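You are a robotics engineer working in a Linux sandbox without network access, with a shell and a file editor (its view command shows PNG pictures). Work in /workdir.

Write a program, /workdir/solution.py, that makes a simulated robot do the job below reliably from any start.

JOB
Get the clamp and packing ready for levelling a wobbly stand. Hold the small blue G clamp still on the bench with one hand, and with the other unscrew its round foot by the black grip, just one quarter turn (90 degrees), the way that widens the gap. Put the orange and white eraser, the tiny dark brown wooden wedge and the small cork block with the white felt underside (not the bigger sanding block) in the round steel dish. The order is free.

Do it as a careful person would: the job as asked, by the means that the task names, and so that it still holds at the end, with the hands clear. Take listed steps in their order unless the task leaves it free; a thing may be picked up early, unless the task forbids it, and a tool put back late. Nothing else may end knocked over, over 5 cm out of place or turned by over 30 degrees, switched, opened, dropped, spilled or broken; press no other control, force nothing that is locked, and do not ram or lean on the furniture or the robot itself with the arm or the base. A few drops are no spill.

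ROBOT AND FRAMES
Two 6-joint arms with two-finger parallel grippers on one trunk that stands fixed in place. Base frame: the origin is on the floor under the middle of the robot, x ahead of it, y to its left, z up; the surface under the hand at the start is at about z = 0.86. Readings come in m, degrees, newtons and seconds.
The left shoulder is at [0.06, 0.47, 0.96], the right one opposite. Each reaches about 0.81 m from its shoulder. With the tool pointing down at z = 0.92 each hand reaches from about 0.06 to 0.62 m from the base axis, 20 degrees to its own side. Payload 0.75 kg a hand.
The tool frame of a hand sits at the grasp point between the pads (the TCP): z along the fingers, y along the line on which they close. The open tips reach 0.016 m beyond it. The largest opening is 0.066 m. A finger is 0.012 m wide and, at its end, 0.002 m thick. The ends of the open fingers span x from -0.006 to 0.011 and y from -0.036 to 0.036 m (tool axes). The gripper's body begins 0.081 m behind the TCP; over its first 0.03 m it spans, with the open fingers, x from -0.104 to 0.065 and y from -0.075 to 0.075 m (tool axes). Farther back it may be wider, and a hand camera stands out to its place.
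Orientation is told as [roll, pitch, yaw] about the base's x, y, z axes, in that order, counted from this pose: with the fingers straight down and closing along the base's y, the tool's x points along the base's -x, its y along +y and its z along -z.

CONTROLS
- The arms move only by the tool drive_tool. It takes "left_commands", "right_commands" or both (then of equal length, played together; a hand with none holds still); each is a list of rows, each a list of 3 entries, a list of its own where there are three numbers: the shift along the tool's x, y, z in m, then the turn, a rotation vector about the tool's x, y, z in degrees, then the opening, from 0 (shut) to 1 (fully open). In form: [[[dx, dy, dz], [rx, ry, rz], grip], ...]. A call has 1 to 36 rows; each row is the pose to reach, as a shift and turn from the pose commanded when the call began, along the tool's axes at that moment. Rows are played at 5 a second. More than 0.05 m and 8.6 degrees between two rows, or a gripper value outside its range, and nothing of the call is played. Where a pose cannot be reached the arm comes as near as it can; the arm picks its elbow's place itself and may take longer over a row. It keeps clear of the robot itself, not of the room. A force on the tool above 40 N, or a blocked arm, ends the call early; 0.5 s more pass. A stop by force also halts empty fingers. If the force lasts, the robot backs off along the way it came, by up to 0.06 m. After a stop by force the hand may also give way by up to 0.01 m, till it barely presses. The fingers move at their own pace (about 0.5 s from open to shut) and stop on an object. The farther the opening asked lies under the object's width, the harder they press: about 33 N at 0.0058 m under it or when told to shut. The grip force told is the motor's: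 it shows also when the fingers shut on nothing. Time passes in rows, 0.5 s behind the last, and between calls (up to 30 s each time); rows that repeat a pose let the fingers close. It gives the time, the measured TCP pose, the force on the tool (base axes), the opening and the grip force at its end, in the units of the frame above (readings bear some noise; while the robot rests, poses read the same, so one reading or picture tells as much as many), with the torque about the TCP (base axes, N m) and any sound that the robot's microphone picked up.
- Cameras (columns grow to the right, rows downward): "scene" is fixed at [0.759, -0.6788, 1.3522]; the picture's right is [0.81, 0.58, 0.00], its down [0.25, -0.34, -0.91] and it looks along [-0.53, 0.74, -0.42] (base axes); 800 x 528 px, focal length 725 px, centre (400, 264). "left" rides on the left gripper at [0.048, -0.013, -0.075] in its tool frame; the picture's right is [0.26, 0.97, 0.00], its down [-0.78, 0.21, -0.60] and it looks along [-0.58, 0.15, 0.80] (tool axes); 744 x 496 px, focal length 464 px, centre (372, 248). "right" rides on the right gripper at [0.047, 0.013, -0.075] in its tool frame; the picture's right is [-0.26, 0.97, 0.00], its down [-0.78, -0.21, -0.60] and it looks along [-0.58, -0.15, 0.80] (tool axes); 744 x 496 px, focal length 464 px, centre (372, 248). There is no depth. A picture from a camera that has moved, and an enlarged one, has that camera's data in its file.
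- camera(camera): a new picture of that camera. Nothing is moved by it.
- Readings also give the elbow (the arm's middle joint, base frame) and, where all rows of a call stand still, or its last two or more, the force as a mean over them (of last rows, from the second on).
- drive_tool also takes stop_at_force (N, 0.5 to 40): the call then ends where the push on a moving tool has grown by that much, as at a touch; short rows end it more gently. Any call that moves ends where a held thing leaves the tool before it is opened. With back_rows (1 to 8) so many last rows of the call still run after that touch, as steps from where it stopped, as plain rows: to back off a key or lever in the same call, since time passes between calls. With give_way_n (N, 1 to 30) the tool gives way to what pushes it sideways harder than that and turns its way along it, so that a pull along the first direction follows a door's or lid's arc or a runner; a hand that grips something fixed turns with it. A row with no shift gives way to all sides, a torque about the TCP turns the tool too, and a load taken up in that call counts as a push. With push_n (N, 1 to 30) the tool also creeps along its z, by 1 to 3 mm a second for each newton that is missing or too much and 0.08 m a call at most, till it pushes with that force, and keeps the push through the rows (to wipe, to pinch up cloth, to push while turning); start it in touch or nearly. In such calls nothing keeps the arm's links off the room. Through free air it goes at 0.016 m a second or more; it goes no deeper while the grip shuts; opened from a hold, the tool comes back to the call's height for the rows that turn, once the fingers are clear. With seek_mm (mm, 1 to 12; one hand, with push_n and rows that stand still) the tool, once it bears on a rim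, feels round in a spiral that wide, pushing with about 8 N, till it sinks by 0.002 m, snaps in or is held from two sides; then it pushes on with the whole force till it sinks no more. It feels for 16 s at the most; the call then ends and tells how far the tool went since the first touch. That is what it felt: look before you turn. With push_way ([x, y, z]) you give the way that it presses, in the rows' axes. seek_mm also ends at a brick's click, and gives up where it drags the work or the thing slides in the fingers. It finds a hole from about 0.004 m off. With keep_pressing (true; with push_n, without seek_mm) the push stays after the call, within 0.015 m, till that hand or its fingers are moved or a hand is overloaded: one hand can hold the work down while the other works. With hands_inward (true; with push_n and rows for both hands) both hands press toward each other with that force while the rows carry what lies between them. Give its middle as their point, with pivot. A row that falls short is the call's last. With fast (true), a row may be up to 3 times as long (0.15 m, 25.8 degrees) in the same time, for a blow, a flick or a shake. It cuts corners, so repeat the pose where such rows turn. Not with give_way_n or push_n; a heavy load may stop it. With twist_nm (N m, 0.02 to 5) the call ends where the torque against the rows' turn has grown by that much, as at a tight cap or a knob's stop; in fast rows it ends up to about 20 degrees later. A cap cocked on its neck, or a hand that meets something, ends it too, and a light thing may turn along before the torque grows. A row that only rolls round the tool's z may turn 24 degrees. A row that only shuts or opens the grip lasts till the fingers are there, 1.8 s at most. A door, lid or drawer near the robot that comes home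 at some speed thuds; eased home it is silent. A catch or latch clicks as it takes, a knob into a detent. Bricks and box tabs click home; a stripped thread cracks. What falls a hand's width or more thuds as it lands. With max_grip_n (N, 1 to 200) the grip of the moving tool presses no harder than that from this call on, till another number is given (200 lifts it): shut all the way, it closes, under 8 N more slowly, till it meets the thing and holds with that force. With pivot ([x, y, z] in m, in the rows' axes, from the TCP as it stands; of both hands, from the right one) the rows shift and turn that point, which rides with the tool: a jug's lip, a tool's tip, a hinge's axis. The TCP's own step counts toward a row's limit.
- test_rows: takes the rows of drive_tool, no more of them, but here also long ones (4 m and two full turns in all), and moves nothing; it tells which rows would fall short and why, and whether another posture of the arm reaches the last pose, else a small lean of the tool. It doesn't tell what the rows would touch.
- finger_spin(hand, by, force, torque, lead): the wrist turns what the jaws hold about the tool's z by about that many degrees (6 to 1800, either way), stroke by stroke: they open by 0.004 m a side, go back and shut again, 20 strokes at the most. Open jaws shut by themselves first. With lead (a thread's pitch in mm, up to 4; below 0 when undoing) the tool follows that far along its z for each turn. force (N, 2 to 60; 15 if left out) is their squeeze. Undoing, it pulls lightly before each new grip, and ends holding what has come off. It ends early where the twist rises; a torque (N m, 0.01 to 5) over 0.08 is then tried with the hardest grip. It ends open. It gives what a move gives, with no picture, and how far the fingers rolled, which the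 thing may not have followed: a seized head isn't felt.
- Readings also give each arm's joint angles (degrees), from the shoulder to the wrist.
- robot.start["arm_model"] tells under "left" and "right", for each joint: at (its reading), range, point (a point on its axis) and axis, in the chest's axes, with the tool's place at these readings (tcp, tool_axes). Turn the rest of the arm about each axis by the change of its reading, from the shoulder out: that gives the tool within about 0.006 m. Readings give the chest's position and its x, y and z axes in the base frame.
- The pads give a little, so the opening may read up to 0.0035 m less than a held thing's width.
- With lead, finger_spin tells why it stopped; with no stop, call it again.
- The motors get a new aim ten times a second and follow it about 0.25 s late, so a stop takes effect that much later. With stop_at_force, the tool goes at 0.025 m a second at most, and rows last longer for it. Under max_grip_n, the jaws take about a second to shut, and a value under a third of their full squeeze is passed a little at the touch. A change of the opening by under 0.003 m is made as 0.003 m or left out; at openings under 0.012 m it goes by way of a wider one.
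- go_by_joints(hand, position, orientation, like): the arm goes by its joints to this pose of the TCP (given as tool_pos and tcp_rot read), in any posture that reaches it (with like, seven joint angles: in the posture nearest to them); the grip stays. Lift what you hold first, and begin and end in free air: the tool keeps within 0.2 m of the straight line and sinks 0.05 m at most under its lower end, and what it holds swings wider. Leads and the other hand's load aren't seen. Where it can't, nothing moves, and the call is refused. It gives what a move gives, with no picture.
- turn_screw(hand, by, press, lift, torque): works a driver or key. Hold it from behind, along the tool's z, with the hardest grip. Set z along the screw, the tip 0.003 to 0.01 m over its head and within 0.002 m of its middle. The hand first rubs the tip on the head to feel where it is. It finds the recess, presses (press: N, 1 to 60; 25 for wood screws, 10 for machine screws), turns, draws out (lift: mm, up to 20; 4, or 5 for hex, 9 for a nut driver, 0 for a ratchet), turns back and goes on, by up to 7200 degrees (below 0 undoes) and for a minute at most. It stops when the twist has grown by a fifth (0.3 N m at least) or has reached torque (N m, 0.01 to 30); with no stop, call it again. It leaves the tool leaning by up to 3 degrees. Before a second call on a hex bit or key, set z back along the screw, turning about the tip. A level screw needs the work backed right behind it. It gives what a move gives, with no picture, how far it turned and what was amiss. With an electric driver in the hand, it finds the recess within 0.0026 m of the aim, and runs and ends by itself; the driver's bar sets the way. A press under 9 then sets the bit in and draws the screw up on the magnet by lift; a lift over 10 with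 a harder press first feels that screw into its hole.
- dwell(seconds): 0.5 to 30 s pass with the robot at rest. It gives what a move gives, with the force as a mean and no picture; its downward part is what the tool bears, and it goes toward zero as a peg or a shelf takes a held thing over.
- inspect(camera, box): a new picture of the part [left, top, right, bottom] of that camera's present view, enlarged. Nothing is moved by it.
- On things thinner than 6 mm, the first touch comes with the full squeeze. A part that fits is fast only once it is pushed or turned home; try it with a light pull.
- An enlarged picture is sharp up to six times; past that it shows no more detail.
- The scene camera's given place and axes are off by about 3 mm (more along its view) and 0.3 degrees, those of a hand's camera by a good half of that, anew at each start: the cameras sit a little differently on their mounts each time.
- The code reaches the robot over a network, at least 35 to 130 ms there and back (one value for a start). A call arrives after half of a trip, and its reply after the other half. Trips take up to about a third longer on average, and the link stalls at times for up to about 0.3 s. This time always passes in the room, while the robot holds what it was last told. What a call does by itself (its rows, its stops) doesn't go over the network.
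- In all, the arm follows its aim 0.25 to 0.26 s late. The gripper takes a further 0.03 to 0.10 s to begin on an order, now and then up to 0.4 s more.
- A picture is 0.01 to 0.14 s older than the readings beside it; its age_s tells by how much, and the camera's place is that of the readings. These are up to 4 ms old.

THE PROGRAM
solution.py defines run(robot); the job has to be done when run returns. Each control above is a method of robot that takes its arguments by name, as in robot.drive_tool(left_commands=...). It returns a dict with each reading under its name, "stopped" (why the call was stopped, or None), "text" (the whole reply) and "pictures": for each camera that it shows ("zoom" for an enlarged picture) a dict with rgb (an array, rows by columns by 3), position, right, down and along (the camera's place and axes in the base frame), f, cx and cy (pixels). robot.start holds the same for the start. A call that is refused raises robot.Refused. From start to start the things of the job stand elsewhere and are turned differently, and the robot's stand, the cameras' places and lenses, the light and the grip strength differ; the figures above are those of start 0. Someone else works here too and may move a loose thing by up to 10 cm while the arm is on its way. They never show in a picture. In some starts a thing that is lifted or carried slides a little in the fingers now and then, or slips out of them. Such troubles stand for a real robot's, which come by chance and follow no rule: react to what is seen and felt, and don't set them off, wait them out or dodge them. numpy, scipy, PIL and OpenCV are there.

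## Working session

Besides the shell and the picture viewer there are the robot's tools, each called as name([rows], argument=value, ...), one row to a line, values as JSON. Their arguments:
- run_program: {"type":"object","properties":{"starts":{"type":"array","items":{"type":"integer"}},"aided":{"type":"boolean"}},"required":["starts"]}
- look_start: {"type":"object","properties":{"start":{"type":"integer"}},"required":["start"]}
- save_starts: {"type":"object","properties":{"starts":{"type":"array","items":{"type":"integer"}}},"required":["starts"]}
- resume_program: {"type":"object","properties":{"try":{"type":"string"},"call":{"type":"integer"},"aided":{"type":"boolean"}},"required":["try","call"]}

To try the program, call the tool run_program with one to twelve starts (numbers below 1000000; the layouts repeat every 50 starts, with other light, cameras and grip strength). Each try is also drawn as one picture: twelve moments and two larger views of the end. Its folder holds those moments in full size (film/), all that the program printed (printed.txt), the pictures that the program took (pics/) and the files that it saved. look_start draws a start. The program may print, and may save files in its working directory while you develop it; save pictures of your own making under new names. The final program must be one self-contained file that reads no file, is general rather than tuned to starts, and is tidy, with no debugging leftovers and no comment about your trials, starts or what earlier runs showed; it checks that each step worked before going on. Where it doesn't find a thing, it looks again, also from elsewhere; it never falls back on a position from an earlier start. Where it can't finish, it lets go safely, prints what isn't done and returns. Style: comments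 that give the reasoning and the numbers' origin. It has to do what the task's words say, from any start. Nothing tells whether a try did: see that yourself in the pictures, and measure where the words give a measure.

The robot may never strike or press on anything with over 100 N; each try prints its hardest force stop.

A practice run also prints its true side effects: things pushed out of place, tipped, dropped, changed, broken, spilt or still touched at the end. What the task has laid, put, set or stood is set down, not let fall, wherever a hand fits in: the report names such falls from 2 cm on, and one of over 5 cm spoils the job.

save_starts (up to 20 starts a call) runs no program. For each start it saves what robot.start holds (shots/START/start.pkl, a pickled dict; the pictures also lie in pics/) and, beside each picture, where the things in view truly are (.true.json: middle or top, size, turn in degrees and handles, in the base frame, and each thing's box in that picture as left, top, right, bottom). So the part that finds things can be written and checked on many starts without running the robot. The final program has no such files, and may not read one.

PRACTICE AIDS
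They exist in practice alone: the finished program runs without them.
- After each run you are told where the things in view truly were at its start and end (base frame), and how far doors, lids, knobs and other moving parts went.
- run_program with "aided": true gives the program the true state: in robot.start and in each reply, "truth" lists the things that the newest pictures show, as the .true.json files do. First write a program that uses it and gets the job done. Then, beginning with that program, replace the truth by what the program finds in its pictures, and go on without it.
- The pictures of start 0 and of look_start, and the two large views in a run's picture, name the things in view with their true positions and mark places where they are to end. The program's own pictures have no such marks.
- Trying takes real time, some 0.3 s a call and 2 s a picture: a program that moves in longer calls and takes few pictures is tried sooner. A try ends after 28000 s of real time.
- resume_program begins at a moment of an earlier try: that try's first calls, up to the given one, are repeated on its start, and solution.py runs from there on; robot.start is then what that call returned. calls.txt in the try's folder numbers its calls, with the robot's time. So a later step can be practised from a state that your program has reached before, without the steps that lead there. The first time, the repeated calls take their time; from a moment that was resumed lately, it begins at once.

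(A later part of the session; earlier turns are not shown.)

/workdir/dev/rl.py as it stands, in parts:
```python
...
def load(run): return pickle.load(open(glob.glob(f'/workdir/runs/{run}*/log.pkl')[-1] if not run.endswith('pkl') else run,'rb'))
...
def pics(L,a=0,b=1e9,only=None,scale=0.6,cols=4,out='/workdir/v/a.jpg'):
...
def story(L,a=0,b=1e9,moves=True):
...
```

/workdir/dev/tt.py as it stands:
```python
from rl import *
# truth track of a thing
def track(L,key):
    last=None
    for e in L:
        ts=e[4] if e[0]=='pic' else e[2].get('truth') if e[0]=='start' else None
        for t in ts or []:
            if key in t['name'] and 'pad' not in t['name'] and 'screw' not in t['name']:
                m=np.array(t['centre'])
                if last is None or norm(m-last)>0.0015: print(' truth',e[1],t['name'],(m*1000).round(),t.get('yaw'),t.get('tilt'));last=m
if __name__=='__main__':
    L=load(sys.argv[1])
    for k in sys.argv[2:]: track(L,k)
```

run_program(starts=[6,7,10,12,16,22,23,24,25,26,27,29], aided=true)

```text
start 6: the program ran to its end; ended at 276 s after 175 calls; force stops 2, the hardest at 40 N; side effects: none; picture: runs/015_start6/film.png
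truly, at the start (base frame, m): small G clamp middle [0.415, 0.012, 0.872], turned -90.0 degrees; small G clamp screw middle [0.39, -0.084, 0.872], turned to 0.0 degrees (shut -4320.0, open 2880.0); eraser middle [0.571, 0.155, 0.866], turned 90.0 degrees; steel parts dish middle [0.55, -0.01, 0.881], turned -90.0 degrees; mahogany wedge middle [0.489, 0.22, 0.87], turned 58.0 degrees; felt-faced cork rubbing block middle [0.296, -0.053, 0.876], turned 58.0 degrees; small G clamp pad middle [0.39, 0.011, 0.872], slid to 0.0 (shut -0.036, open 0.024); maple headstock veneer middle [0.595, -0.22, 0.861], turned -93.0 degrees; middle bench drawer middle [0.453, -0.2, 0.731], slid to 0.0 (shut 0.0, open 0.34)
truly, at the end (base frame, m): small G clamp middle [0.416, 0.012, 0.872], turned -89.0 degrees; small G clamp screw middle [0.392, -0.084, 0.872], turned to 89.0 degrees (shut -4320.0, open 2880.0); eraser middle [0.535, -0.042, 0.88], turned 155.0 degrees; steel parts dish middle [0.55, -0.01, 0.881], turned -90.0 degrees; mahogany wedge middle [0.591, -0.018, 0.884], turned -85.0 degrees; felt-faced cork rubbing block middle [0.547, 0.008, 0.89], turned 65.0 degrees; slotted rosewood fingerboard middle [0.31, 0.55, 0.863], turned -90.0 degrees; caliper slider middle [0.584, -0.589, 0.867], slid to -0.0 (shut 0.0, open 0.11); cavity cover template middle [0.545, -0.65, 0.862], turned -90.0 degrees; maple headstock veneer middle [0.595, -0.22, 0.861], turned -93.0 degrees; vernier caliper middle [0.562, -0.642, 0.866], turned -106.0 degrees
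truly, parts that move: small G clamp screw turns from -4320 (shut) to 2880 (open) degrees: 0 at the start, -0.3 to 89 on the way, 89 at the end; small G clamp pad slides from -36 (shut) to 24 (open) mm: 0 at the start, 0 to 0.7 on the way, 0.7 at the end; middle bench drawer slides from 0 (shut) to 340 (open) mm: 0 at the start, 0 to 0 on the way, 0 at the end; caliper slider slides from 0 (shut) to 110 (open) mm: -0 at the start, -0 to -0 on the way, -0 at the end; winder speed dial turns from 0 (shut) to 180 (open) degrees: 0 at the start, 0 to 0 on the way, 0 at the end; counter reset key slides from 0 (shut) to 2 (open) mm: -0 at the start, -0 to -0 on the way, -0 at the end; winder platter turns from 0 (shut) to 360 (open) degrees: 0 at the start, 0 to 0 on the way, 0 at the end; glue pot dial turns from 0 (shut) to 180 (open) degrees: 0 at the start, 0 to 0 on the way, 0 at the end
12 the eraser has moved
calls 175 sim 276 real 458

start 7: the program ran to its end; ended at 290 s after 177 calls; force stops 1, the hardest at 40 N; side effects: none; picture: runs/015_start7/film.png
truly, at the start (base frame, m): small G clamp middle [0.415, 0.012, 0.872], turned -90.0 degrees; small G clamp screw middle [0.39, -0.084, 0.872], turned to 0.0 degrees (shut -4320.0, open 2880.0); eraser middle [0.584, 0.238, 0.866], turned 70.0 degrees; steel parts dish middle [0.55, -0.01, 0.881], turned -90.0 degrees; mahogany wedge middle [0.458, 0.279, 0.87], turned 95.0 degrees; felt-faced cork rubbing block middle [0.354, -0.302, 0.876], turned -9.0 degrees; small G clamp pad middle [0.39, 0.011, 0.872], slid to 0.0 (shut -0.036, open 0.024); maple headstock veneer middle [0.595, -0.22, 0.861], turned -93.0 degrees; middle bench drawer middle [0.453, -0.2, 0.731], slid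 to 0.0 (shut 0.0, open 0.34)
truly, at the end (base frame, m): small G clamp middle [0.417, 0.013, 0.872], turned -90.0 degrees; small G clamp screw middle [0.391, -0.083, 0.872], turned to 90.9 degrees (shut -4320.0, open 2880.0); eraser middle [0.578, -0.014, 0.88], turned 99.0 degrees; steel parts dish middle [0.55, -0.01, 0.881], turned -90.0 degrees; mahogany wedge middle [0.541, -0.049, 0.884], turned -178.0 degrees; felt-faced cork rubbing block middle [0.534, -0.002, 0.89], turned 88.0 degrees; slotted rosewood fingerboard middle [0.31, 0.55, 0.863], turned -90.0 degrees; mahogany block middle [0.6, 0.51, 0.872], turned -116.0 degrees; caliper slider middle [0.584, -0.589, 0.867], slid to -0.0 (shut 0.0, open 0.11); maple headstock veneer middle [0.595, -0.22, 0.861], turned -93.0 degrees; cavity cover template middle [0.544, -0.65, 0.862], turned -90.0 degrees; vernier caliper middle [0.562, -0.642, 0.866], turned -106.0 degrees; black pickup bobbin middle [0.67, 0.38, 0.867], turned -74.0 degrees; small G clamp pad middle [0.392, 0.011, 0.872], slid to 0.0008 (shut -0.036, open 0.024)
truly, parts that move: small G clamp screw turns from -4320 (shut) to 2880 (open) degrees: 0 at the start, 0 to 90.9 on the way, 90.9 at the end; small G clamp pad slides from -36 (shut) to 24 (open) mm: 0 at the start, 0 to 0.8 on the way, 0.8 at the end; middle bench drawer slides from 0 (shut) to 340 (open) mm: 0 at the start, 0 to 0 on the way, 0 at the end; caliper slider slides from 0 (shut) to 110 (open) mm: -0 at the start, -0 to -0 on the way, -0 at the end; counter reset key slides from 0 (shut) to 2 (open) mm: -0 at the start, -0 to -0 on the way, -0 at the end; winder speed dial turns from 0 (shut) to 180 (open) degrees: 0 at the start, 0 to 0 on the way, 0 at the end
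46 the wedge has moved
calls 177 sim 289 real 476

start 10: the program ran to its end; ended at 276 s after 177 calls; force stops 0; side effects: none; picture: runs/015_start10/film.png
truly, at the start (base frame, m): small G clamp middle [0.415, 0.012, 0.872], turned -90.0 degrees; small G clamp screw middle [0.39, -0.084, 0.872], turned to 0.0 degrees (shut -4320.0, open 2880.0); eraser middle [0.574, 0.152, 0.866], turned -127.0 degrees; steel parts dish middle [0.548, -0.019, 0.881], turned 179.0 degrees; mahogany wedge middle [0.32, 0.205, 0.87], turned -72.0 degrees; felt-faced cork rubbing block middle [0.342, -0.278, 0.876], turned 61.0 degrees; small G clamp pad middle [0.39, 0.011, 0.872], slid to 0.0 (shut -0.036, open 0.024); maple headstock veneer middle [0.595, -0.22, 0.861], turned -93.0 degrees
truly, at the end (base frame, m): small G clamp middle [0.415, 0.01, 0.872], turned -91.0 degrees; small G clamp screw middle [0.387, -0.086, 0.872], turned to 94.2 degrees (shut -4320.0, open 2880.0); eraser middle [0.588, -0.013, 0.88], turned -85.0 degrees; steel parts dish middle [0.548, -0.019, 0.881], turned 179.0 degrees; mahogany wedge middle [0.535, -0.05, 0.884], turned -29.0 degrees; felt-faced cork rubbing block middle [0.534, 0.0, 0.89], turned 77.0 degrees; slotted rosewood fingerboard middle [0.31, 0.55, 0.863], turned -90.0 degrees; mahogany block middle [0.6, 0.51, 0.872], turned -116.0 degrees; maple headstock veneer middle [0.595, -0.22, 0.861], turned -93.0 degrees; cavity cover template middle [0.545, -0.65, 0.862], turned -90.0 degrees; vernier caliper middle [0.562, -0.642, 0.866], turned -106.0 degrees
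truly, parts that move: small G clamp screw turns from -4320 (shut) to 2880 (open) degrees: 0 at the start, -0.3 to 94.2 on the way, 94.2 at the end; small G clamp pad slides from -36 (shut) to 24 (open) mm: 0 at the start, 0 to 0.8 on the way, 0.8 at the end; caliper slider slides from 0 (shut) to 110 (open) mm: -0 at the start, -0 to -0 on the way, -0 at the end; middle bench drawer slides from 0 (shut) to 340 (open) mm: 0 at the start, 0 to 0 on the way, 0 at the end
calls 177 sim 276 real 467

start 12: the program ran to its end; ended at 280 s after 177 calls; force stops 4, the hardest at 40 N; side effects: none; picture: runs/015_start12/film.png
truly, at the start (base frame, m): small G clamp middle [0.42, 0.095, 0.872], turned -93.0 degrees; small G clamp screw middle [0.39, 0.0, 0.872], turned to 0.0 degrees (shut -4320.0, open 2880.0); eraser middle [0.682, 0.204, 0.866], turned 165.0 degrees; steel parts dish middle [0.55, 0.09, 0.881], turned -90.0 degrees; mahogany wedge middle [0.414, 0.321, 0.87], turned 33.0 degrees; felt-faced cork rubbing block middle [0.286, -0.045, 0.876], turned -159.0 degrees; small G clamp pad middle [0.395, 0.095, 0.872], slid to 0.0 (shut -0.036, open 0.024); maple headstock veneer middle [0.595, -0.12, 0.861], turned -93.0 degrees; middle bench drawer middle [0.453, -0.1, 0.731], slid to 0.0 (shut 0.0, open 0.34)
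truly, at the end (base frame, m): small G clamp middle [0.424, 0.097, 0.872], turned -91.0 degrees; small G clamp screw middle [0.397, 0.001, 0.872], turned to 95.1 degrees (shut -4320.0, open 2880.0); eraser middle [0.554, 0.053, 0.88], turned -178.0 degrees; steel parts dish middle [0.55, 0.09, 0.881], turned -90.0 degrees; mahogany wedge middle [0.576, 0.09, 0.884], turned -178.0 degrees; felt-faced cork rubbing block middle [0.533, 0.112, 0.89], turned -136.0 degrees; slotted rosewood fingerboard middle [0.31, 0.65, 0.863], turned -90.0 degrees; cavity cover template middle [0.544, -0.55, 0.862], turned -90.0 degrees; caliper slider middle [0.584, -0.489, 0.867], slid to -0.0 (shut 0.0, open 0.11); vernier caliper middle [0.562, -0.542, 0.866], turned -106.0 degrees; small G clamp pad middle [0.399, 0.096, 0.872], slid to 0.0008 (shut -0.036, open 0.024); body routing template middle [0.37, -0.738, 0.868], turned -90.0 degrees; mahogany block middle [0.6, 0.61, 0.872], turned -116.0 degrees; black pickup bobbin middle [0.67, 0.48, 0.867], turned -74.0 degrees
truly, parts that move: small G clamp screw turns from -4320 (shut) to 2880 (open) degrees: 0 at the start, 0 to 95.1 on the way, 95.1 at the end; small G clamp pad slides from -36 (shut) to 24 (open) mm: 0 at the start, 0 to 0.8 on the way, 0.8 at the end; middle bench drawer slides from 0 (shut) to 340 (open) mm: 0 at the start, 0 to 0 on the way, 0 at the end; caliper slider slides from 0 (shut) to 110 (open) mm: -0 at the start, -0 to -0 on the way, -0 at the end; winder speed dial turns from 0 (shut) to 180 (open) degrees: 0 at the start, 0 to 0 on the way, 0 at the end; counter reset key slides from 0 (shut) to 2 (open) mm: -0 at the start, -0 to -0 on the way, -0 at the end
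calls 177 sim 280 real 446

start 16: the program ran to its end; ended at 286 s after 169 calls; force stops 0; side effects: g clamp was pushed out of place; picture: runs/015_start16/film.png
truly, at the start (base frame, m): small G clamp middle [0.415, 0.012, 0.872], turned -90.0 degrees; small G clamp screw middle [0.39, -0.084, 0.872], turned to 0.0 degrees (shut -4320.0, open 2880.0); eraser middle [0.597, 0.246, 0.866], turned -70.0 degrees; steel parts dish middle [0.542, 0.001, 0.881], turned -3.0 degrees; mahogany wedge middle [0.461, 0.135, 0.87], turned 35.0 degrees; felt-faced cork rubbing block middle [0.297, -0.23, 0.876], turned 169.0 degrees; small G clamp pad middle [0.39, 0.011, 0.872], slid to 0.0 (shut -0.036, open 0.024); maple headstock veneer middle [0.595, -0.22, 0.861], turned -93.0 degrees; middle bench drawer middle [0.453, -0.2, 0.731], slid to 0.0 (shut 0.0, open 0.34)
truly, at the end (base frame, m): small G clamp middle [0.357, 0.012, 0.872], turned -71.0 degrees; small G clamp screw middle [0.365, -0.088, 0.872], turned to 94.2 degrees (shut -4320.0, open 2880.0); eraser middle [0.539, -0.037, 0.88], turned -5.0 degrees; steel parts dish middle [0.542, 0.001, 0.881], turned -3.0 degrees; mahogany wedge middle [0.577, 0.002, 0.884], turned -83.0 degrees; felt-faced cork rubbing block middle [0.53, 0.023, 0.89], turned -119.0 degrees; slotted rosewood fingerboard middle [0.31, 0.55, 0.863], turned -90.0 degrees; mahogany block middle [0.6, 0.51, 0.872], turned -116.0 degrees; caliper slider middle [0.584, -0.589, 0.867], slid to -0.0 (shut 0.0, open 0.11); cavity cover template middle [0.544, -0.65, 0.862], turned -90.0 degrees; maple headstock veneer middle [0.595, -0.22, 0.861], turned -93.0 degrees; vernier caliper middle [0.562,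 -0.642, 0.866], turned -106.0 degrees; black pickup bobbin middle [0.67, 0.38, 0.867], turned -74.0 degrees
truly, parts that move: small G clamp screw turns from -4320 (shut) to 2880 (open) degrees: 0 at the start, -0.2 to 94.2 on the way, 94.2 at the end; small G clamp pad slides from -36 (shut) to 24 (open) mm: 0 at the start, 0 to 0.8 on the way, 0.8 at the end; middle bench drawer slides from 0 (shut) to 340 (open) mm: 0 at the start, 0 to 0 on the way, 0 at the end; caliper slider slides from 0 (shut) to 110 (open) mm: -0 at the start, -0 to -0 on the way, -0 at the end; winder speed dial turns from 0 (shut) to 180 (open) degrees: 0 at the start, 0 to 0 on the way, 0 at the end; glue pot dial turns from 0 (shut) to 180 (open) degrees: 0 at the start, 0 to 0 on the way, 0 at the end; counter reset key slides from 0 (shut) to 2 (open) mm: -0 at the start, -0 to -0 on the way, -0 at the end
calls 169 sim 286 real 455

start 22: the program ran to its end; ended at 285 s after 174 calls; force stops 1, the hardest at 40 N; side effects: none; picture: runs/015_start22/film.png
truly, at the start (base frame, m): small G clamp middle [0.465, 0.062, 0.872], turned -90.0 degrees; small G clamp screw middle [0.44, -0.034, 0.872], turned to 0.0 degrees (shut -4320.0, open 2880.0); eraser middle [0.612, 0.259, 0.866], turned 106.0 degrees; steel parts dish middle [0.593, 0.033, 0.881], turned 1.0 degrees; mahogany wedge middle [0.525, 0.198, 0.87], turned 24.0 degrees; felt-faced cork rubbing block middle [0.327, -0.047, 0.876], turned 156.0 degrees; small G clamp pad middle [0.44, 0.061, 0.872], slid to 0.0 (shut -0.036, open 0.024); middle bench drawer middle [0.503, -0.15, 0.731], slid to 0.0 (shut 0.0, open 0.34); maple headstock veneer middle [0.645, -0.17, 0.861], turned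 -93.0 degrees
truly, at the end (base frame, m): small G clamp middle [0.465, 0.062, 0.872], turned -91.0 degrees; small G clamp screw middle [0.438, -0.034, 0.872], turned to 89.8 degrees (shut -4320.0, open 2880.0); eraser middle [0.593, 0.001, 0.88], turned 176.0 degrees; steel parts dish middle [0.593, 0.033, 0.881], turned 1.0 degrees; mahogany wedge middle [0.634, 0.044, 0.884], turned -79.0 degrees; felt-faced cork rubbing block middle [0.578, 0.05, 0.89], turned 41.0 degrees; slotted rosewood fingerboard middle [0.36, 0.6, 0.863], turned -90.0 degrees; cavity cover template middle [0.595, -0.6, 0.862], turned -90.0 degrees; small G clamp pad middle [0.44, 0.061, 0.872], slid to 0.0007 (shut -0.036, open 0.024); caliper slider middle [0.634, -0.539, 0.867], slid to -0.0 (shut 0.0, open 0.11); vernier caliper middle [0.612, -0.592, 0.866], turned -106.0 degrees
truly, parts that move: small G clamp screw turns from -4320 (shut) to 2880 (open) degrees: 0 at the start, -0.1 to 89.8 on the way, 89.8 at the end; small G clamp pad slides from -36 (shut) to 24 (open) mm: 0 at the start, 0 to 0.7 on the way, 0.7 at the end; middle bench drawer slides from 0 (shut) to 340 (open) mm: 0 at the start, 0 to 0 on the way, 0 at the end; caliper slider slides from 0 (shut) to 110 (open) mm: -0 at the start, -0 to -0 on the way, -0 at the end; winder speed dial turns from 0 (shut) to 180 (open) degrees: 0 at the start, 0 to 0 on the way, 0 at the end; glue pot dial turns from 0 (shut) to 180 (open) degrees: 0 at the start, 0 to 0 on the way, 0 at the end
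calls 174 sim 285 real 440

start 23: the program ran to its end; ended at 314 s after 181 calls; force stops 0; side effects: none; picture: runs/015_start23/film.png
truly, at the start (base frame, m): small G clamp middle [0.395, 0.064, 0.872], turned -53.0 degrees; small G clamp screw middle [0.432, -0.027, 0.872], turned to 0.0 degrees (shut -4320.0, open 2880.0); eraser middle [0.585, 0.285, 0.866], turned -14.0 degrees; steel parts dish middle [0.55, 0.04, 0.881], turned -90.0 degrees; mahogany wedge middle [0.436, 0.201, 0.87], turned -158.0 degrees; felt-faced cork rubbing block middle [0.353, -0.245, 0.876], turned 15.0 degrees; small G clamp pad middle [0.375, 0.049, 0.872], slid to 0.0 (shut -0.036, open 0.024); maple headstock veneer middle [0.595, -0.17, 0.861], turned -93.0 degrees
truly, at the end (base frame, m): small G clamp middle [0.393, 0.062, 0.872], turned -55.0 degrees; small G clamp screw middle [0.429, -0.031, 0.872], turned to 88.1 degrees (shut -4320.0, open 2880.0); eraser middle [0.55, 0.001, 0.88], turned 1.0 degrees; steel parts dish middle [0.55, 0.04, 0.881], turned -90.0 degrees; mahogany wedge middle [0.576, 0.048, 0.884], turned 99.0 degrees; felt-faced cork rubbing block middle [0.531, 0.051, 0.89], turned 86.0 degrees; slotted rosewood fingerboard middle [0.31, 0.6, 0.863], turned -90.0 degrees; caliper slider middle [0.584, -0.539, 0.867], slid to -0.0 (shut 0.0, open 0.11); cavity cover template middle [0.545, -0.6, 0.862], turned -90.0 degrees; vernier caliper middle [0.562, -0.592, 0.866], turned -106.0 degrees; small G clamp pad middle [0.374, 0.046, 0.872], slid to 0.0007 (shut -0.036, open 0.024); black pickup bobbin middle [0.67, 0.43, 0.867], turned -74.0 degrees; maple headstock veneer middle [0.595, -0.17, 0.861], turned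 -93.0 degrees
truly, parts that move: small G clamp screw turns from -4320 (shut) to 2880 (open) degrees: 0 at the start, 0 to 88.1 on the way, 88.1 at the end; small G clamp pad slides from -36 (shut) to 24 (open) mm: 0 at the start, 0 to 0.7 on the way, 0.7 at the end; caliper slider slides from 0 (shut) to 110 (open) mm: -0 at the start, -0 to -0 on the way, -0 at the end; winder speed dial turns from 0 (shut) to 180 (open) degrees: 0 at the start, 0 to 0 on the way, 0 at the end; counter reset key slides from 0 (shut) to 2 (open) mm: -0 at the start, -0 to -0 on the way, -0 at the end
15 the eraser has moved
calls 181 sim 314 real 515

start 24: the program ran to its end; ended at 292 s after 171 calls; force stops 0; side effects: none; picture: runs/015_start24/film.png
truly, at the start (base frame, m): small G clamp middle [0.415, 0.062, 0.872], turned -90.0 degrees; small G clamp screw middle [0.39, -0.034, 0.872], turned to 0.0 degrees (shut -4320.0, open 2880.0); eraser middle [0.576, 0.222, 0.866], turned 173.0 degrees; steel parts dish middle [0.552, 0.056, 0.881], turned 179.0 degrees; mahogany wedge middle [0.469, 0.366, 0.87], turned -147.0 degrees; felt-faced cork rubbing block middle [0.463, -0.146, 0.876], turned 104.0 degrees; small G clamp pad middle [0.39, 0.061, 0.872], slid to 0.0 (shut -0.036, open 0.024); maple headstock veneer middle [0.595, -0.17, 0.861], turned -93.0 degrees
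truly, at the end (base frame, m): small G clamp middle [0.414, 0.059, 0.872], turned -90.0 degrees; small G clamp screw middle [0.389, -0.037, 0.872], turned to 87.7 degrees (shut -4320.0, open 2880.0); eraser middle [0.549, 0.015, 0.88], turned 179.0 degrees; steel parts dish middle [0.552, 0.056, 0.881], turned 179.0 degrees; mahogany wedge middle [0.585, 0.067, 0.884], turned 97.0 degrees; felt-faced cork rubbing block middle [0.536, 0.055, 0.89], turned 11.0 degrees; slotted rosewood fingerboard middle [0.31, 0.6, 0.863], turned -90.0 degrees; cavity cover template middle [0.544, -0.6, 0.862], turned -90.0 degrees; caliper slider middle [0.584, -0.539, 0.867], slid to -0.0 (shut 0.0, open 0.11); vernier caliper middle [0.562, -0.592, 0.866], turned -106.0 degrees; mahogany block middle [0.6, 0.56, 0.872], turned -116.0 degrees; small G clamp pad middle [0.389, 0.058, 0.872], slid to 0.0007 (shut -0.036, open 0.024); black pickup bobbin middle [0.67, 0.43, 0.867], turned -74.0 degrees; maple headstock veneer middle [0.595, -0.17, 0.861], turned -93.0 degrees
truly, parts that move: small G clamp screw turns from -4320 (shut) to 2880 (open) degrees: 0 at the start, 0 to 87.7 on the way, 87.7 at the end; small G clamp pad slides from -36 (shut) to 24 (open) mm: 0 at the start, 0 to 0.7 on the way, 0.7 at the end; caliper slider slides from 0 (shut) to 110 (open) mm: -0 at the start, -0 to -0 on the way, -0 at the end; winder speed dial turns from 0 (shut) to 180 (open) degrees: 0 at the start, 0 to 0 on the way, 0 at the end; counter reset key slides from 0 (shut) to 2 (open) mm: -0 at the start, -0 to -0 on the way, -0 at the end; glue pot dial turns from 0 (shut) to 180 (open) degrees: 0 at the start, 0 to 0 on the way, 0 at the end
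39 the wedge has moved
calls 171 sim 292 real 455

start 25: the program ran to its end; ended at 519 s after 315 calls; force stops 4, the hardest at 40 N; side effects: none; picture: runs/015_start25/film.png
truly, at the start (base frame, m): small G clamp middle [0.415, 0.012, 0.872], turned -90.0 degrees; small G clamp screw middle [0.39, -0.084, 0.872], turned to 0.0 degrees (shut -4320.0, open 2880.0); eraser middle [0.607, 0.169, 0.866], turned 50.0 degrees; steel parts dish middle [0.55, -0.01, 0.881], turned -90.0 degrees; mahogany wedge middle [0.418, 0.387, 0.87], turned 131.0 degrees; felt-faced cork rubbing block middle [0.477, -0.242, 0.876], turned -152.0 degrees; small G clamp pad middle [0.39, 0.011, 0.872], slid to 0.0 (shut -0.036, open 0.024); maple headstock veneer middle [0.595, -0.22, 0.861], turned -93.0 degrees; middle bench drawer middle [0.453, -0.2, 0.731], slid to 0.0 (shut 0.0, open 0.34)
truly, at the end (base frame, m): small G clamp middle [0.416, 0.014, 0.872], turned -91.0 degrees; small G clamp screw middle [0.389, -0.082, 0.872], turned to 89.9 degrees (shut -4320.0, open 2880.0); eraser middle [0.567, -0.017, 0.88], turned -48.0 degrees; steel parts dish middle [0.55, -0.01, 0.881], turned -90.0 degrees; mahogany wedge middle [0.587, 0.013, 0.884], turned 112.0 degrees; felt-faced cork rubbing block middle [0.527, -0.017, 0.898], turned -103.0 degrees; slotted rosewood fingerboard middle [0.31, 0.55, 0.863], turned -90.0 degrees; caliper slider middle [0.584, -0.589, 0.867], slid to -0.0 (shut 0.0, open 0.11); cavity cover template middle [0.544, -0.65, 0.862], turned -90.0 degrees; maple headstock veneer middle [0.595, -0.22, 0.861], turned -93.0 degrees; vernier caliper middle [0.562, -0.642, 0.866], turned -106.0 degrees; black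 pickup bobbin middle [0.67, 0.38, 0.867], turned -74.0 degrees; middle bench drawer middle [0.453, -0.2, 0.731], slid to 0.0 (shut 0.0, open 0.34); small G clamp pad middle [0.391, 0.012, 0.872], slid to 0.0007 (shut -0.036, open 0.024)
truly, parts that move: small G clamp screw turns from -4320 (shut) to 2880 (open) degrees: 0 at the start, -0.5 to 89.9 on the way, 89.9 at the end; small G clamp pad slides from -36 (shut) to 24 (open) mm: 0 at the start, 0 to 0.7 on the way, 0.7 at the end; middle bench drawer slides from 0 (shut) to 340 (open) mm: 0 at the start, 0 to 0 on the way, 0 at the end; caliper slider slides from 0 (shut) to 110 (open) mm: -0 at the start, -0 to -0 on the way, -0 at the end; winder speed dial turns from 0 (shut) to 180 (open) degrees: 0 at the start, 0 to 0 on the way, 0 at the end; counter reset key slides from 0 (shut) to 2 (open) mm: -0 at the start, -0 to -0 on the way, -0 at the end
91 the cork block has met something on its way down
124 the cork block has met something on its way down
171 the eraser is nowhere to be seen
188 the eraser is nowhere to be seen
278 the eraser is nowhere to be seen
295 the eraser is nowhere to be seen
312 the eraser is nowhere to be seen
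315 Not done: the eraser isn't seen in the dish
calls 315 sim 519 real 762

start 26: the program ran to its end; ended at 349 s after 206 calls; force stops 1, the hardest at 40 N; side effects: none; picture: runs/015_start26/film.png
truly, at the start (base frame, m): small G clamp middle [0.415, -0.038, 0.872], turned -90.0 degrees; small G clamp screw middle [0.39, -0.134, 0.872], turned to 0.0 degrees (shut -4320.0, open 2880.0); eraser middle [0.639, 0.098, 0.866], turned -17.0 degrees; steel parts dish middle [0.55, -0.06, 0.881], turned -90.0 degrees; mahogany wedge middle [0.405, 0.324, 0.87], turned -38.0 degrees; felt-faced cork rubbing block middle [0.315, -0.311, 0.876], turned 21.0 degrees; small G clamp pad middle [0.39, -0.039, 0.872], slid to 0.0 (shut -0.036, open 0.024); maple headstock veneer middle [0.595, -0.27, 0.861], turned -93.0 degrees
truly, at the end (base frame, m): small G clamp middle [0.417, -0.038, 0.872], turned -90.0 degrees; small G clamp screw middle [0.393, -0.135, 0.872], turned to 92.0 degrees (shut -4320.0, open 2880.0); eraser middle [0.54, -0.087, 0.88], turned -27.0 degrees; steel parts dish middle [0.55, -0.06, 0.881], turned -90.0 degrees; mahogany wedge middle [0.588, -0.041, 0.884], turned -71.0 degrees; felt-faced cork rubbing block middle [0.541, -0.032, 0.9], turned -5.0 degrees; slotted rosewood fingerboard middle [0.31, 0.5, 0.863], turned -90.0 degrees; mahogany block middle [0.6, 0.46, 0.872], turned -116.0 degrees; maple headstock veneer middle [0.595, -0.27, 0.861], turned -93.0 degrees; middle bench drawer middle [0.453, -0.25, 0.731], slid to 0.0 (shut 0.0, open 0.34); small G clamp pad middle [0.392, -0.04, 0.872], slid to 0.0008 (shut -0.036, open 0.024); caliper slider middle [0.584, -0.639, 0.867], slid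 to -0.0 (shut 0.0, open 0.11); black pickup bobbin middle [0.67, 0.33, 0.867], turned -74.0 degrees; cavity cover template middle [0.544, -0.7, 0.862], turned -90.0 degrees
truly, parts that move: small G clamp screw turns from -4320 (shut) to 2880 (open) degrees: 0 at the start, -0.1 to 92 on the way, 92 at the end; small G clamp pad slides from -36 (shut) to 24 (open) mm: 0 at the start, 0 to 0.8 on the way, 0.8 at the end; winder speed dial turns from 0 (shut) to 180 (open) degrees: 0 at the start, 0 to 0 on the way, 0 at the end; counter reset key slides from 0 (shut) to 2 (open) mm: -0 at the start, -0 to -0 on the way, -0 at the end; glue pot dial turns from 0 (shut) to 180 (open) degrees: 0 at the start, 0 to 0 on the way, 0 at the end; middle bench drawer slides from 0 (shut) to 340 (open) mm: 0 at the start, 0 to 0 on the way, 0 at the end; left bench drawer slides from 0 (shut) to 340 (open) mm: 0 at the start, 0 to 0 on the way, 0 at the end; drill chuck turns from 0 (shut) to 360 (open) degrees: 0 at the start, 0 to 0 on the way, 0 at the end
203 the wedge is nowhere to be seen
calls 206 sim 349 real 547

start 27: the program ran to its end; ended at 311 s after 192 calls; force stops 2, the hardest at 40 N; side effects: none; picture: runs/015_start27/film.png
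truly, at the start (base frame, m): small G clamp middle [0.399, -0.032, 0.872], turned -91.0 degrees; small G clamp screw middle [0.372, -0.127, 0.872], turned to 0.0 degrees (shut -4320.0, open 2880.0); eraser middle [0.591, 0.165, 0.866], turned -138.0 degrees; steel parts dish middle [0.55, -0.06, 0.881], turned -90.0 degrees; mahogany wedge middle [0.507, 0.212, 0.87], turned 167.0 degrees; felt-faced cork rubbing block middle [0.348, -0.273, 0.876], turned -179.0 degrees; small G clamp pad middle [0.374, -0.032, 0.872], slid to 0.0 (shut -0.036, open 0.024); middle bench drawer middle [0.453, -0.25, 0.731], slid to 0.0 (shut 0.0, open 0.34); maple headstock veneer middle [0.595, -0.27, 0.861], turned -93.0 degrees
truly, at the end (base frame, m): small G clamp middle [0.403, -0.032, 0.872], turned -91.0 degrees; small G clamp screw middle [0.376, -0.128, 0.872], turned to 91.7 degrees (shut -4320.0, open 2880.0); eraser middle [0.586, -0.055, 0.88], turned 107.0 degrees; steel parts dish middle [0.55, -0.06, 0.881], turned -90.0 degrees; mahogany wedge middle [0.531, -0.098, 0.884], turned 160.0 degrees; felt-faced cork rubbing block middle [0.529, -0.048, 0.89], turned -104.0 degrees; slotted rosewood fingerboard middle [0.31, 0.5, 0.863], turned -90.0 degrees; maple headstock veneer middle [0.595, -0.27, 0.861], turned -93.0 degrees; small G clamp pad middle [0.378, -0.033, 0.872], slid to 0.0008 (shut -0.036, open 0.024); caliper slider middle [0.584, -0.639, 0.867], slid to -0.0 (shut 0.0, open 0.11)
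truly, parts that move: small G clamp screw turns from -4320 (shut) to 2880 (open) degrees: 0 at the start, 0 to 91.7 on the way, 91.7 at the end; small G clamp pad slides from -36 (shut) to 24 (open) mm: 0 at the start, 0 to 0.8 on the way, 0.8 at the end; middle bench drawer slides from 0 (shut) to 340 (open) mm: 0 at the start, 0 to 0 on the way, 0 at the end; caliper slider slides from 0 (shut) to 110 (open) mm: -0 at the start, -0 to -0 on the way, -0 at the end; winder speed dial turns from 0 (shut) to 180 (open) degrees: 0 at the start, 0 to 0 on the way, 0 at the end; counter reset key slides from 0 (shut) to 2 (open) mm: -0 at the start, -0 to -0 on the way, -0 at the end
43 the wedge has moved
calls 192 sim 311 real 504

start 29: the program ran to its end; ended at 284 s after 167 calls; force stops 0; side effects: none; picture: runs/015_start29/film.png
truly, at the start (base frame, m): small G clamp middle [0.349, 0.044, 0.872], turned -78.0 degrees; small G clamp screw middle [0.345, -0.055, 0.872], turned to 0.0 degrees (shut -4320.0, open 2880.0); eraser middle [0.539, 0.246, 0.866], turned -72.0 degrees; steel parts dish middle [0.5, 0.04, 0.881], turned -90.0 degrees; mahogany wedge middle [0.387, 0.351, 0.87], turned -56.0 degrees; felt-faced cork rubbing block middle [0.432, -0.126, 0.876], turned 46.0 degrees; small G clamp pad middle [0.324, 0.038, 0.872], slid to 0.0 (shut -0.036, open 0.024); maple headstock veneer middle [0.545, -0.17, 0.861], turned -93.0 degrees; sponge middle [0.64, 0.06, 0.876]; sanding block middle [0.65, 0.3, 0.875], turned -63.0 degrees; glue brush middle [0.65, -0.129, 0.867], turned -77.0 degrees
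truly, at the end (base frame, m): small G clamp middle [0.349, 0.045, 0.872], turned -78.0 degrees; small G clamp screw middle [0.344, -0.055, 0.872], turned to 92.6 degrees (shut -4320.0, open 2880.0); eraser middle [0.54, 0.044, 0.88], turned -88.0 degrees; steel parts dish middle [0.5, 0.04, 0.881], turned -90.0 degrees; mahogany wedge middle [0.496, 0.007, 0.884], turned -30.0 degrees; felt-faced cork rubbing block middle [0.493, 0.06, 0.89], turned 7.0 degrees; slotted rosewood fingerboard middle [0.26, 0.6, 0.863], turned -90.0 degrees; caliper slider middle [0.534, -0.539, 0.867], slid to -0.0 (shut 0.0, open 0.11); cavity cover template middle [0.495, -0.6, 0.862], turned -90.0 degrees; vernier caliper middle [0.512, -0.592, 0.866], turned -106.0 degrees; mahogany block middle [0.55, 0.56, 0.872], turned -116.0 degrees; black pickup bobbin middle [0.62, 0.43, 0.867], turned -74.0 degrees; maple headstock veneer middle [0.545, -0.17, 0.861], turned -93.0 degrees; small G clamp pad middle [0.325, 0.038, 0.872], slid to 0.0008 (shut -0.036, open 0.024); sanding block middle [0.65, 0.3, 0.875], turned -63.0 degrees; cream pickup bobbin middle [0.67, 0.425, 0.867], turned -111.0 degrees
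truly, parts that move: small G clamp screw turns from -4320 (shut) to 2880 (open) degrees: 0 at the start, -0.5 to 92.6 on the way, 92.6 at the end; small G clamp pad slides from -36 (shut) to 24 (open) mm: 0 at the start, 0 to 0.8 on the way, 0.8 at the end; caliper slider slides from 0 (shut) to 110 (open) mm: -0 at the start, -0 to -0 on the way, -0 at the end; winder speed dial turns from 0 (shut) to 180 (open) degrees: 0 at the start, 0 to 0 on the way, 0 at the end; drill table clamp turns from 0 (shut) to 95 (open) degrees: 95 at the start, 95 to 95 on the way, 95 at the end; glue pot dial turns from 0 (shut) to 180 (open) degrees: 0 at the start, 0 to 0 on the way, 0 at the end
15 the eraser is out of sight
calls 167 sim 284 real 486
```

```bash
cd /workdir/dev && python -c "
from tt import *
L=load('015_start16');track(L,'G clamp');track(L,'wedge');story(L,28,62);pics(L,28,62,scale=0.6,cols=4)
"
```

```text
 truth 0 small G clamp [415.  12. 872.] -90.0 0
 truth 37 small G clamp [356.  10. 872.] -72.0 0
 truth 151 small G clamp [357.  12. 872.] -71.0 0
 truth 0 mahogany wedge [461. 135. 870.] 35.0 0
 truth 44 mahogany wedge [461. 135. 931.] 35.0 0
 truth 46 mahogany wedge [577.   3. 938.] -84.0 21
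 truth 54 mahogany wedge [577.   2. 884.] -83.0 0
28 l rise/straight 1 to [528. -30. 960.] err [1.1 0.  2.1] 0.4
29 l hover/swing 8 to [ 457.   59. 1014.] err [ 0.4  2.2 -4. ] 0.8
30 in dish cork block {'merit': 0.0, 'due': 0.0, 'at': None}
30 in dish wedge {'merit': 0.0, 'due': 0.0, 'at': None}
30 in dish eraser {'merit': 0.68, 'due': 1.0, 'at': [538.0, -37.0, 874.0]}
31 l hover/swing 4 to [ 406.  151. 1010.] err [ 1.3 -0.9 -2.6] 0.0
32 place wedge {'cost': -0.05, 'lying': [575.0, 0.0, 874.0], 'dish': [539.0, 0.0, 860.0]}
33 l pack/swing 10 to [533.  86. 970.] err [-0.   0.4 -3.1] 0.4
34 in dish cork block {'merit': 0.0, 'due': 0.0, 'at': None}
34 in dish wedge {'merit': 0.32, 'due': 0.0, 'at': [517.0, -77.0, 874.0]}
34 in dish eraser {'merit': 0.35, 'due': 1.0, 'at': [545.0, -39.0, 874.0]}
35 scene dish {'merit': 0.95, 'visible': 1.0, 'at': [538.0, 1.0, 860.0]}
36 l approach/swing 26 to [412. 100. 941.] err [ 0.6 -1.  -1.7] 0.5
38 l grip 36.0 -> 35.7 F 0.2 [-4.3, 7.1, 1.1]
39 l approach/straight 4 to [435. 116. 906.] err [ 1.  -0.3  1.2] 1.0
41 l approach/straight 4 to [451. 127. 882.] err [ 1.   0.4 -1. ] 0.3
42 l grip 0.0 -> 18.7 F 32.4 [3.6, -7.5, 7.6]
43 l pick/straight 6 to [452. 128. 941.] err [-0.6  0.1  0.8] 0.4
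44 in hand wedge {'merit': 0.88, 'visible': 0.59, 'change': 1.0, 'angle': 0.57}
45 l pack/swing 24 to [568.   9. 943.] err [ 1.9 -0.5  4.1] 0.9
46 scene dish {'merit': 0.94, 'visible': 0.83, 'at': [538.0, 0.0, 860.0]}
47 in hand wedge {'merit': 0.6, 'visible': 0.59, 'change': 0.3, 'angle': 0.19}
47 place wedge {'cost': -0.04, 'lying': [575.0, 0.0, 874.0], 'dish': [539.0, 0.0, 860.0]}
48 l pack/swing 2 to [569.   9. 943.] err [-0.3  0.8 -1.1] 0.4
49 l pack/straight 6 to [569.   9. 895.] err [-1.  -0.7  1.4] 0.2
49 down wedge {'at': [576.0, -1.0, 877.0]}
50 l grip 27.0 -> 26.9 F 0.0 [1.5, -0.8, -0.2]
51 l pack/straight 4 to [569.   9. 943.] err [ 0.1  1.  -0.6] 0.3
52 l rise/straight 1 to [569.  10. 960.] err [0.3 0.1 0.2] 0.2
53 l hover/swing 9 to [ 455.   58. 1014.] err [-2.5  0.5 -0.9] 0.4
54 in dish cork block {'merit': 0.0, 'due': 0.0, 'at': None}
54 in dish wedge {'merit': 1.12, 'due': 1.0, 'at': [576.0, 1.0, 874.0]}
54 in dish eraser {'merit': 0.63, 'due': 1.0, 'at': [538.0, -38.0, 874.0]}
55 l hover/swing 12 to [588. 289. 998.] err [-0.6  0.8 -3.2] 0.7
57 l park/swing 15 to [ 290.  400. 1080.] err [ 1.6 -0.9  0.2] 0.5
59 r hover/swing 6 to [ 259. -265. 1022.] err [ 0.8 -0.3 -2.3] 0.1
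60 place cork block {'cost': -0.0, 'lying': [531.0, 18.0, 874.0], 'dish': [540.0, 0.0, 860.0]}
61 r pack/swing 14 to [478. -60. 970.] err [-0.2 -2.3 -0.3] 0.5
62 in dish cork block {'merit': 0.0, 'due': 0.0, 'at': None}
62 in dish wedge {'merit': 0.97, 'due': 1.0, 'at': [577.0, 5.0, 873.0]}
62 in dish eraser {'merit': 0.38, 'due': 1.0, 'at': [540.0, -30.0, 874.0]}
```

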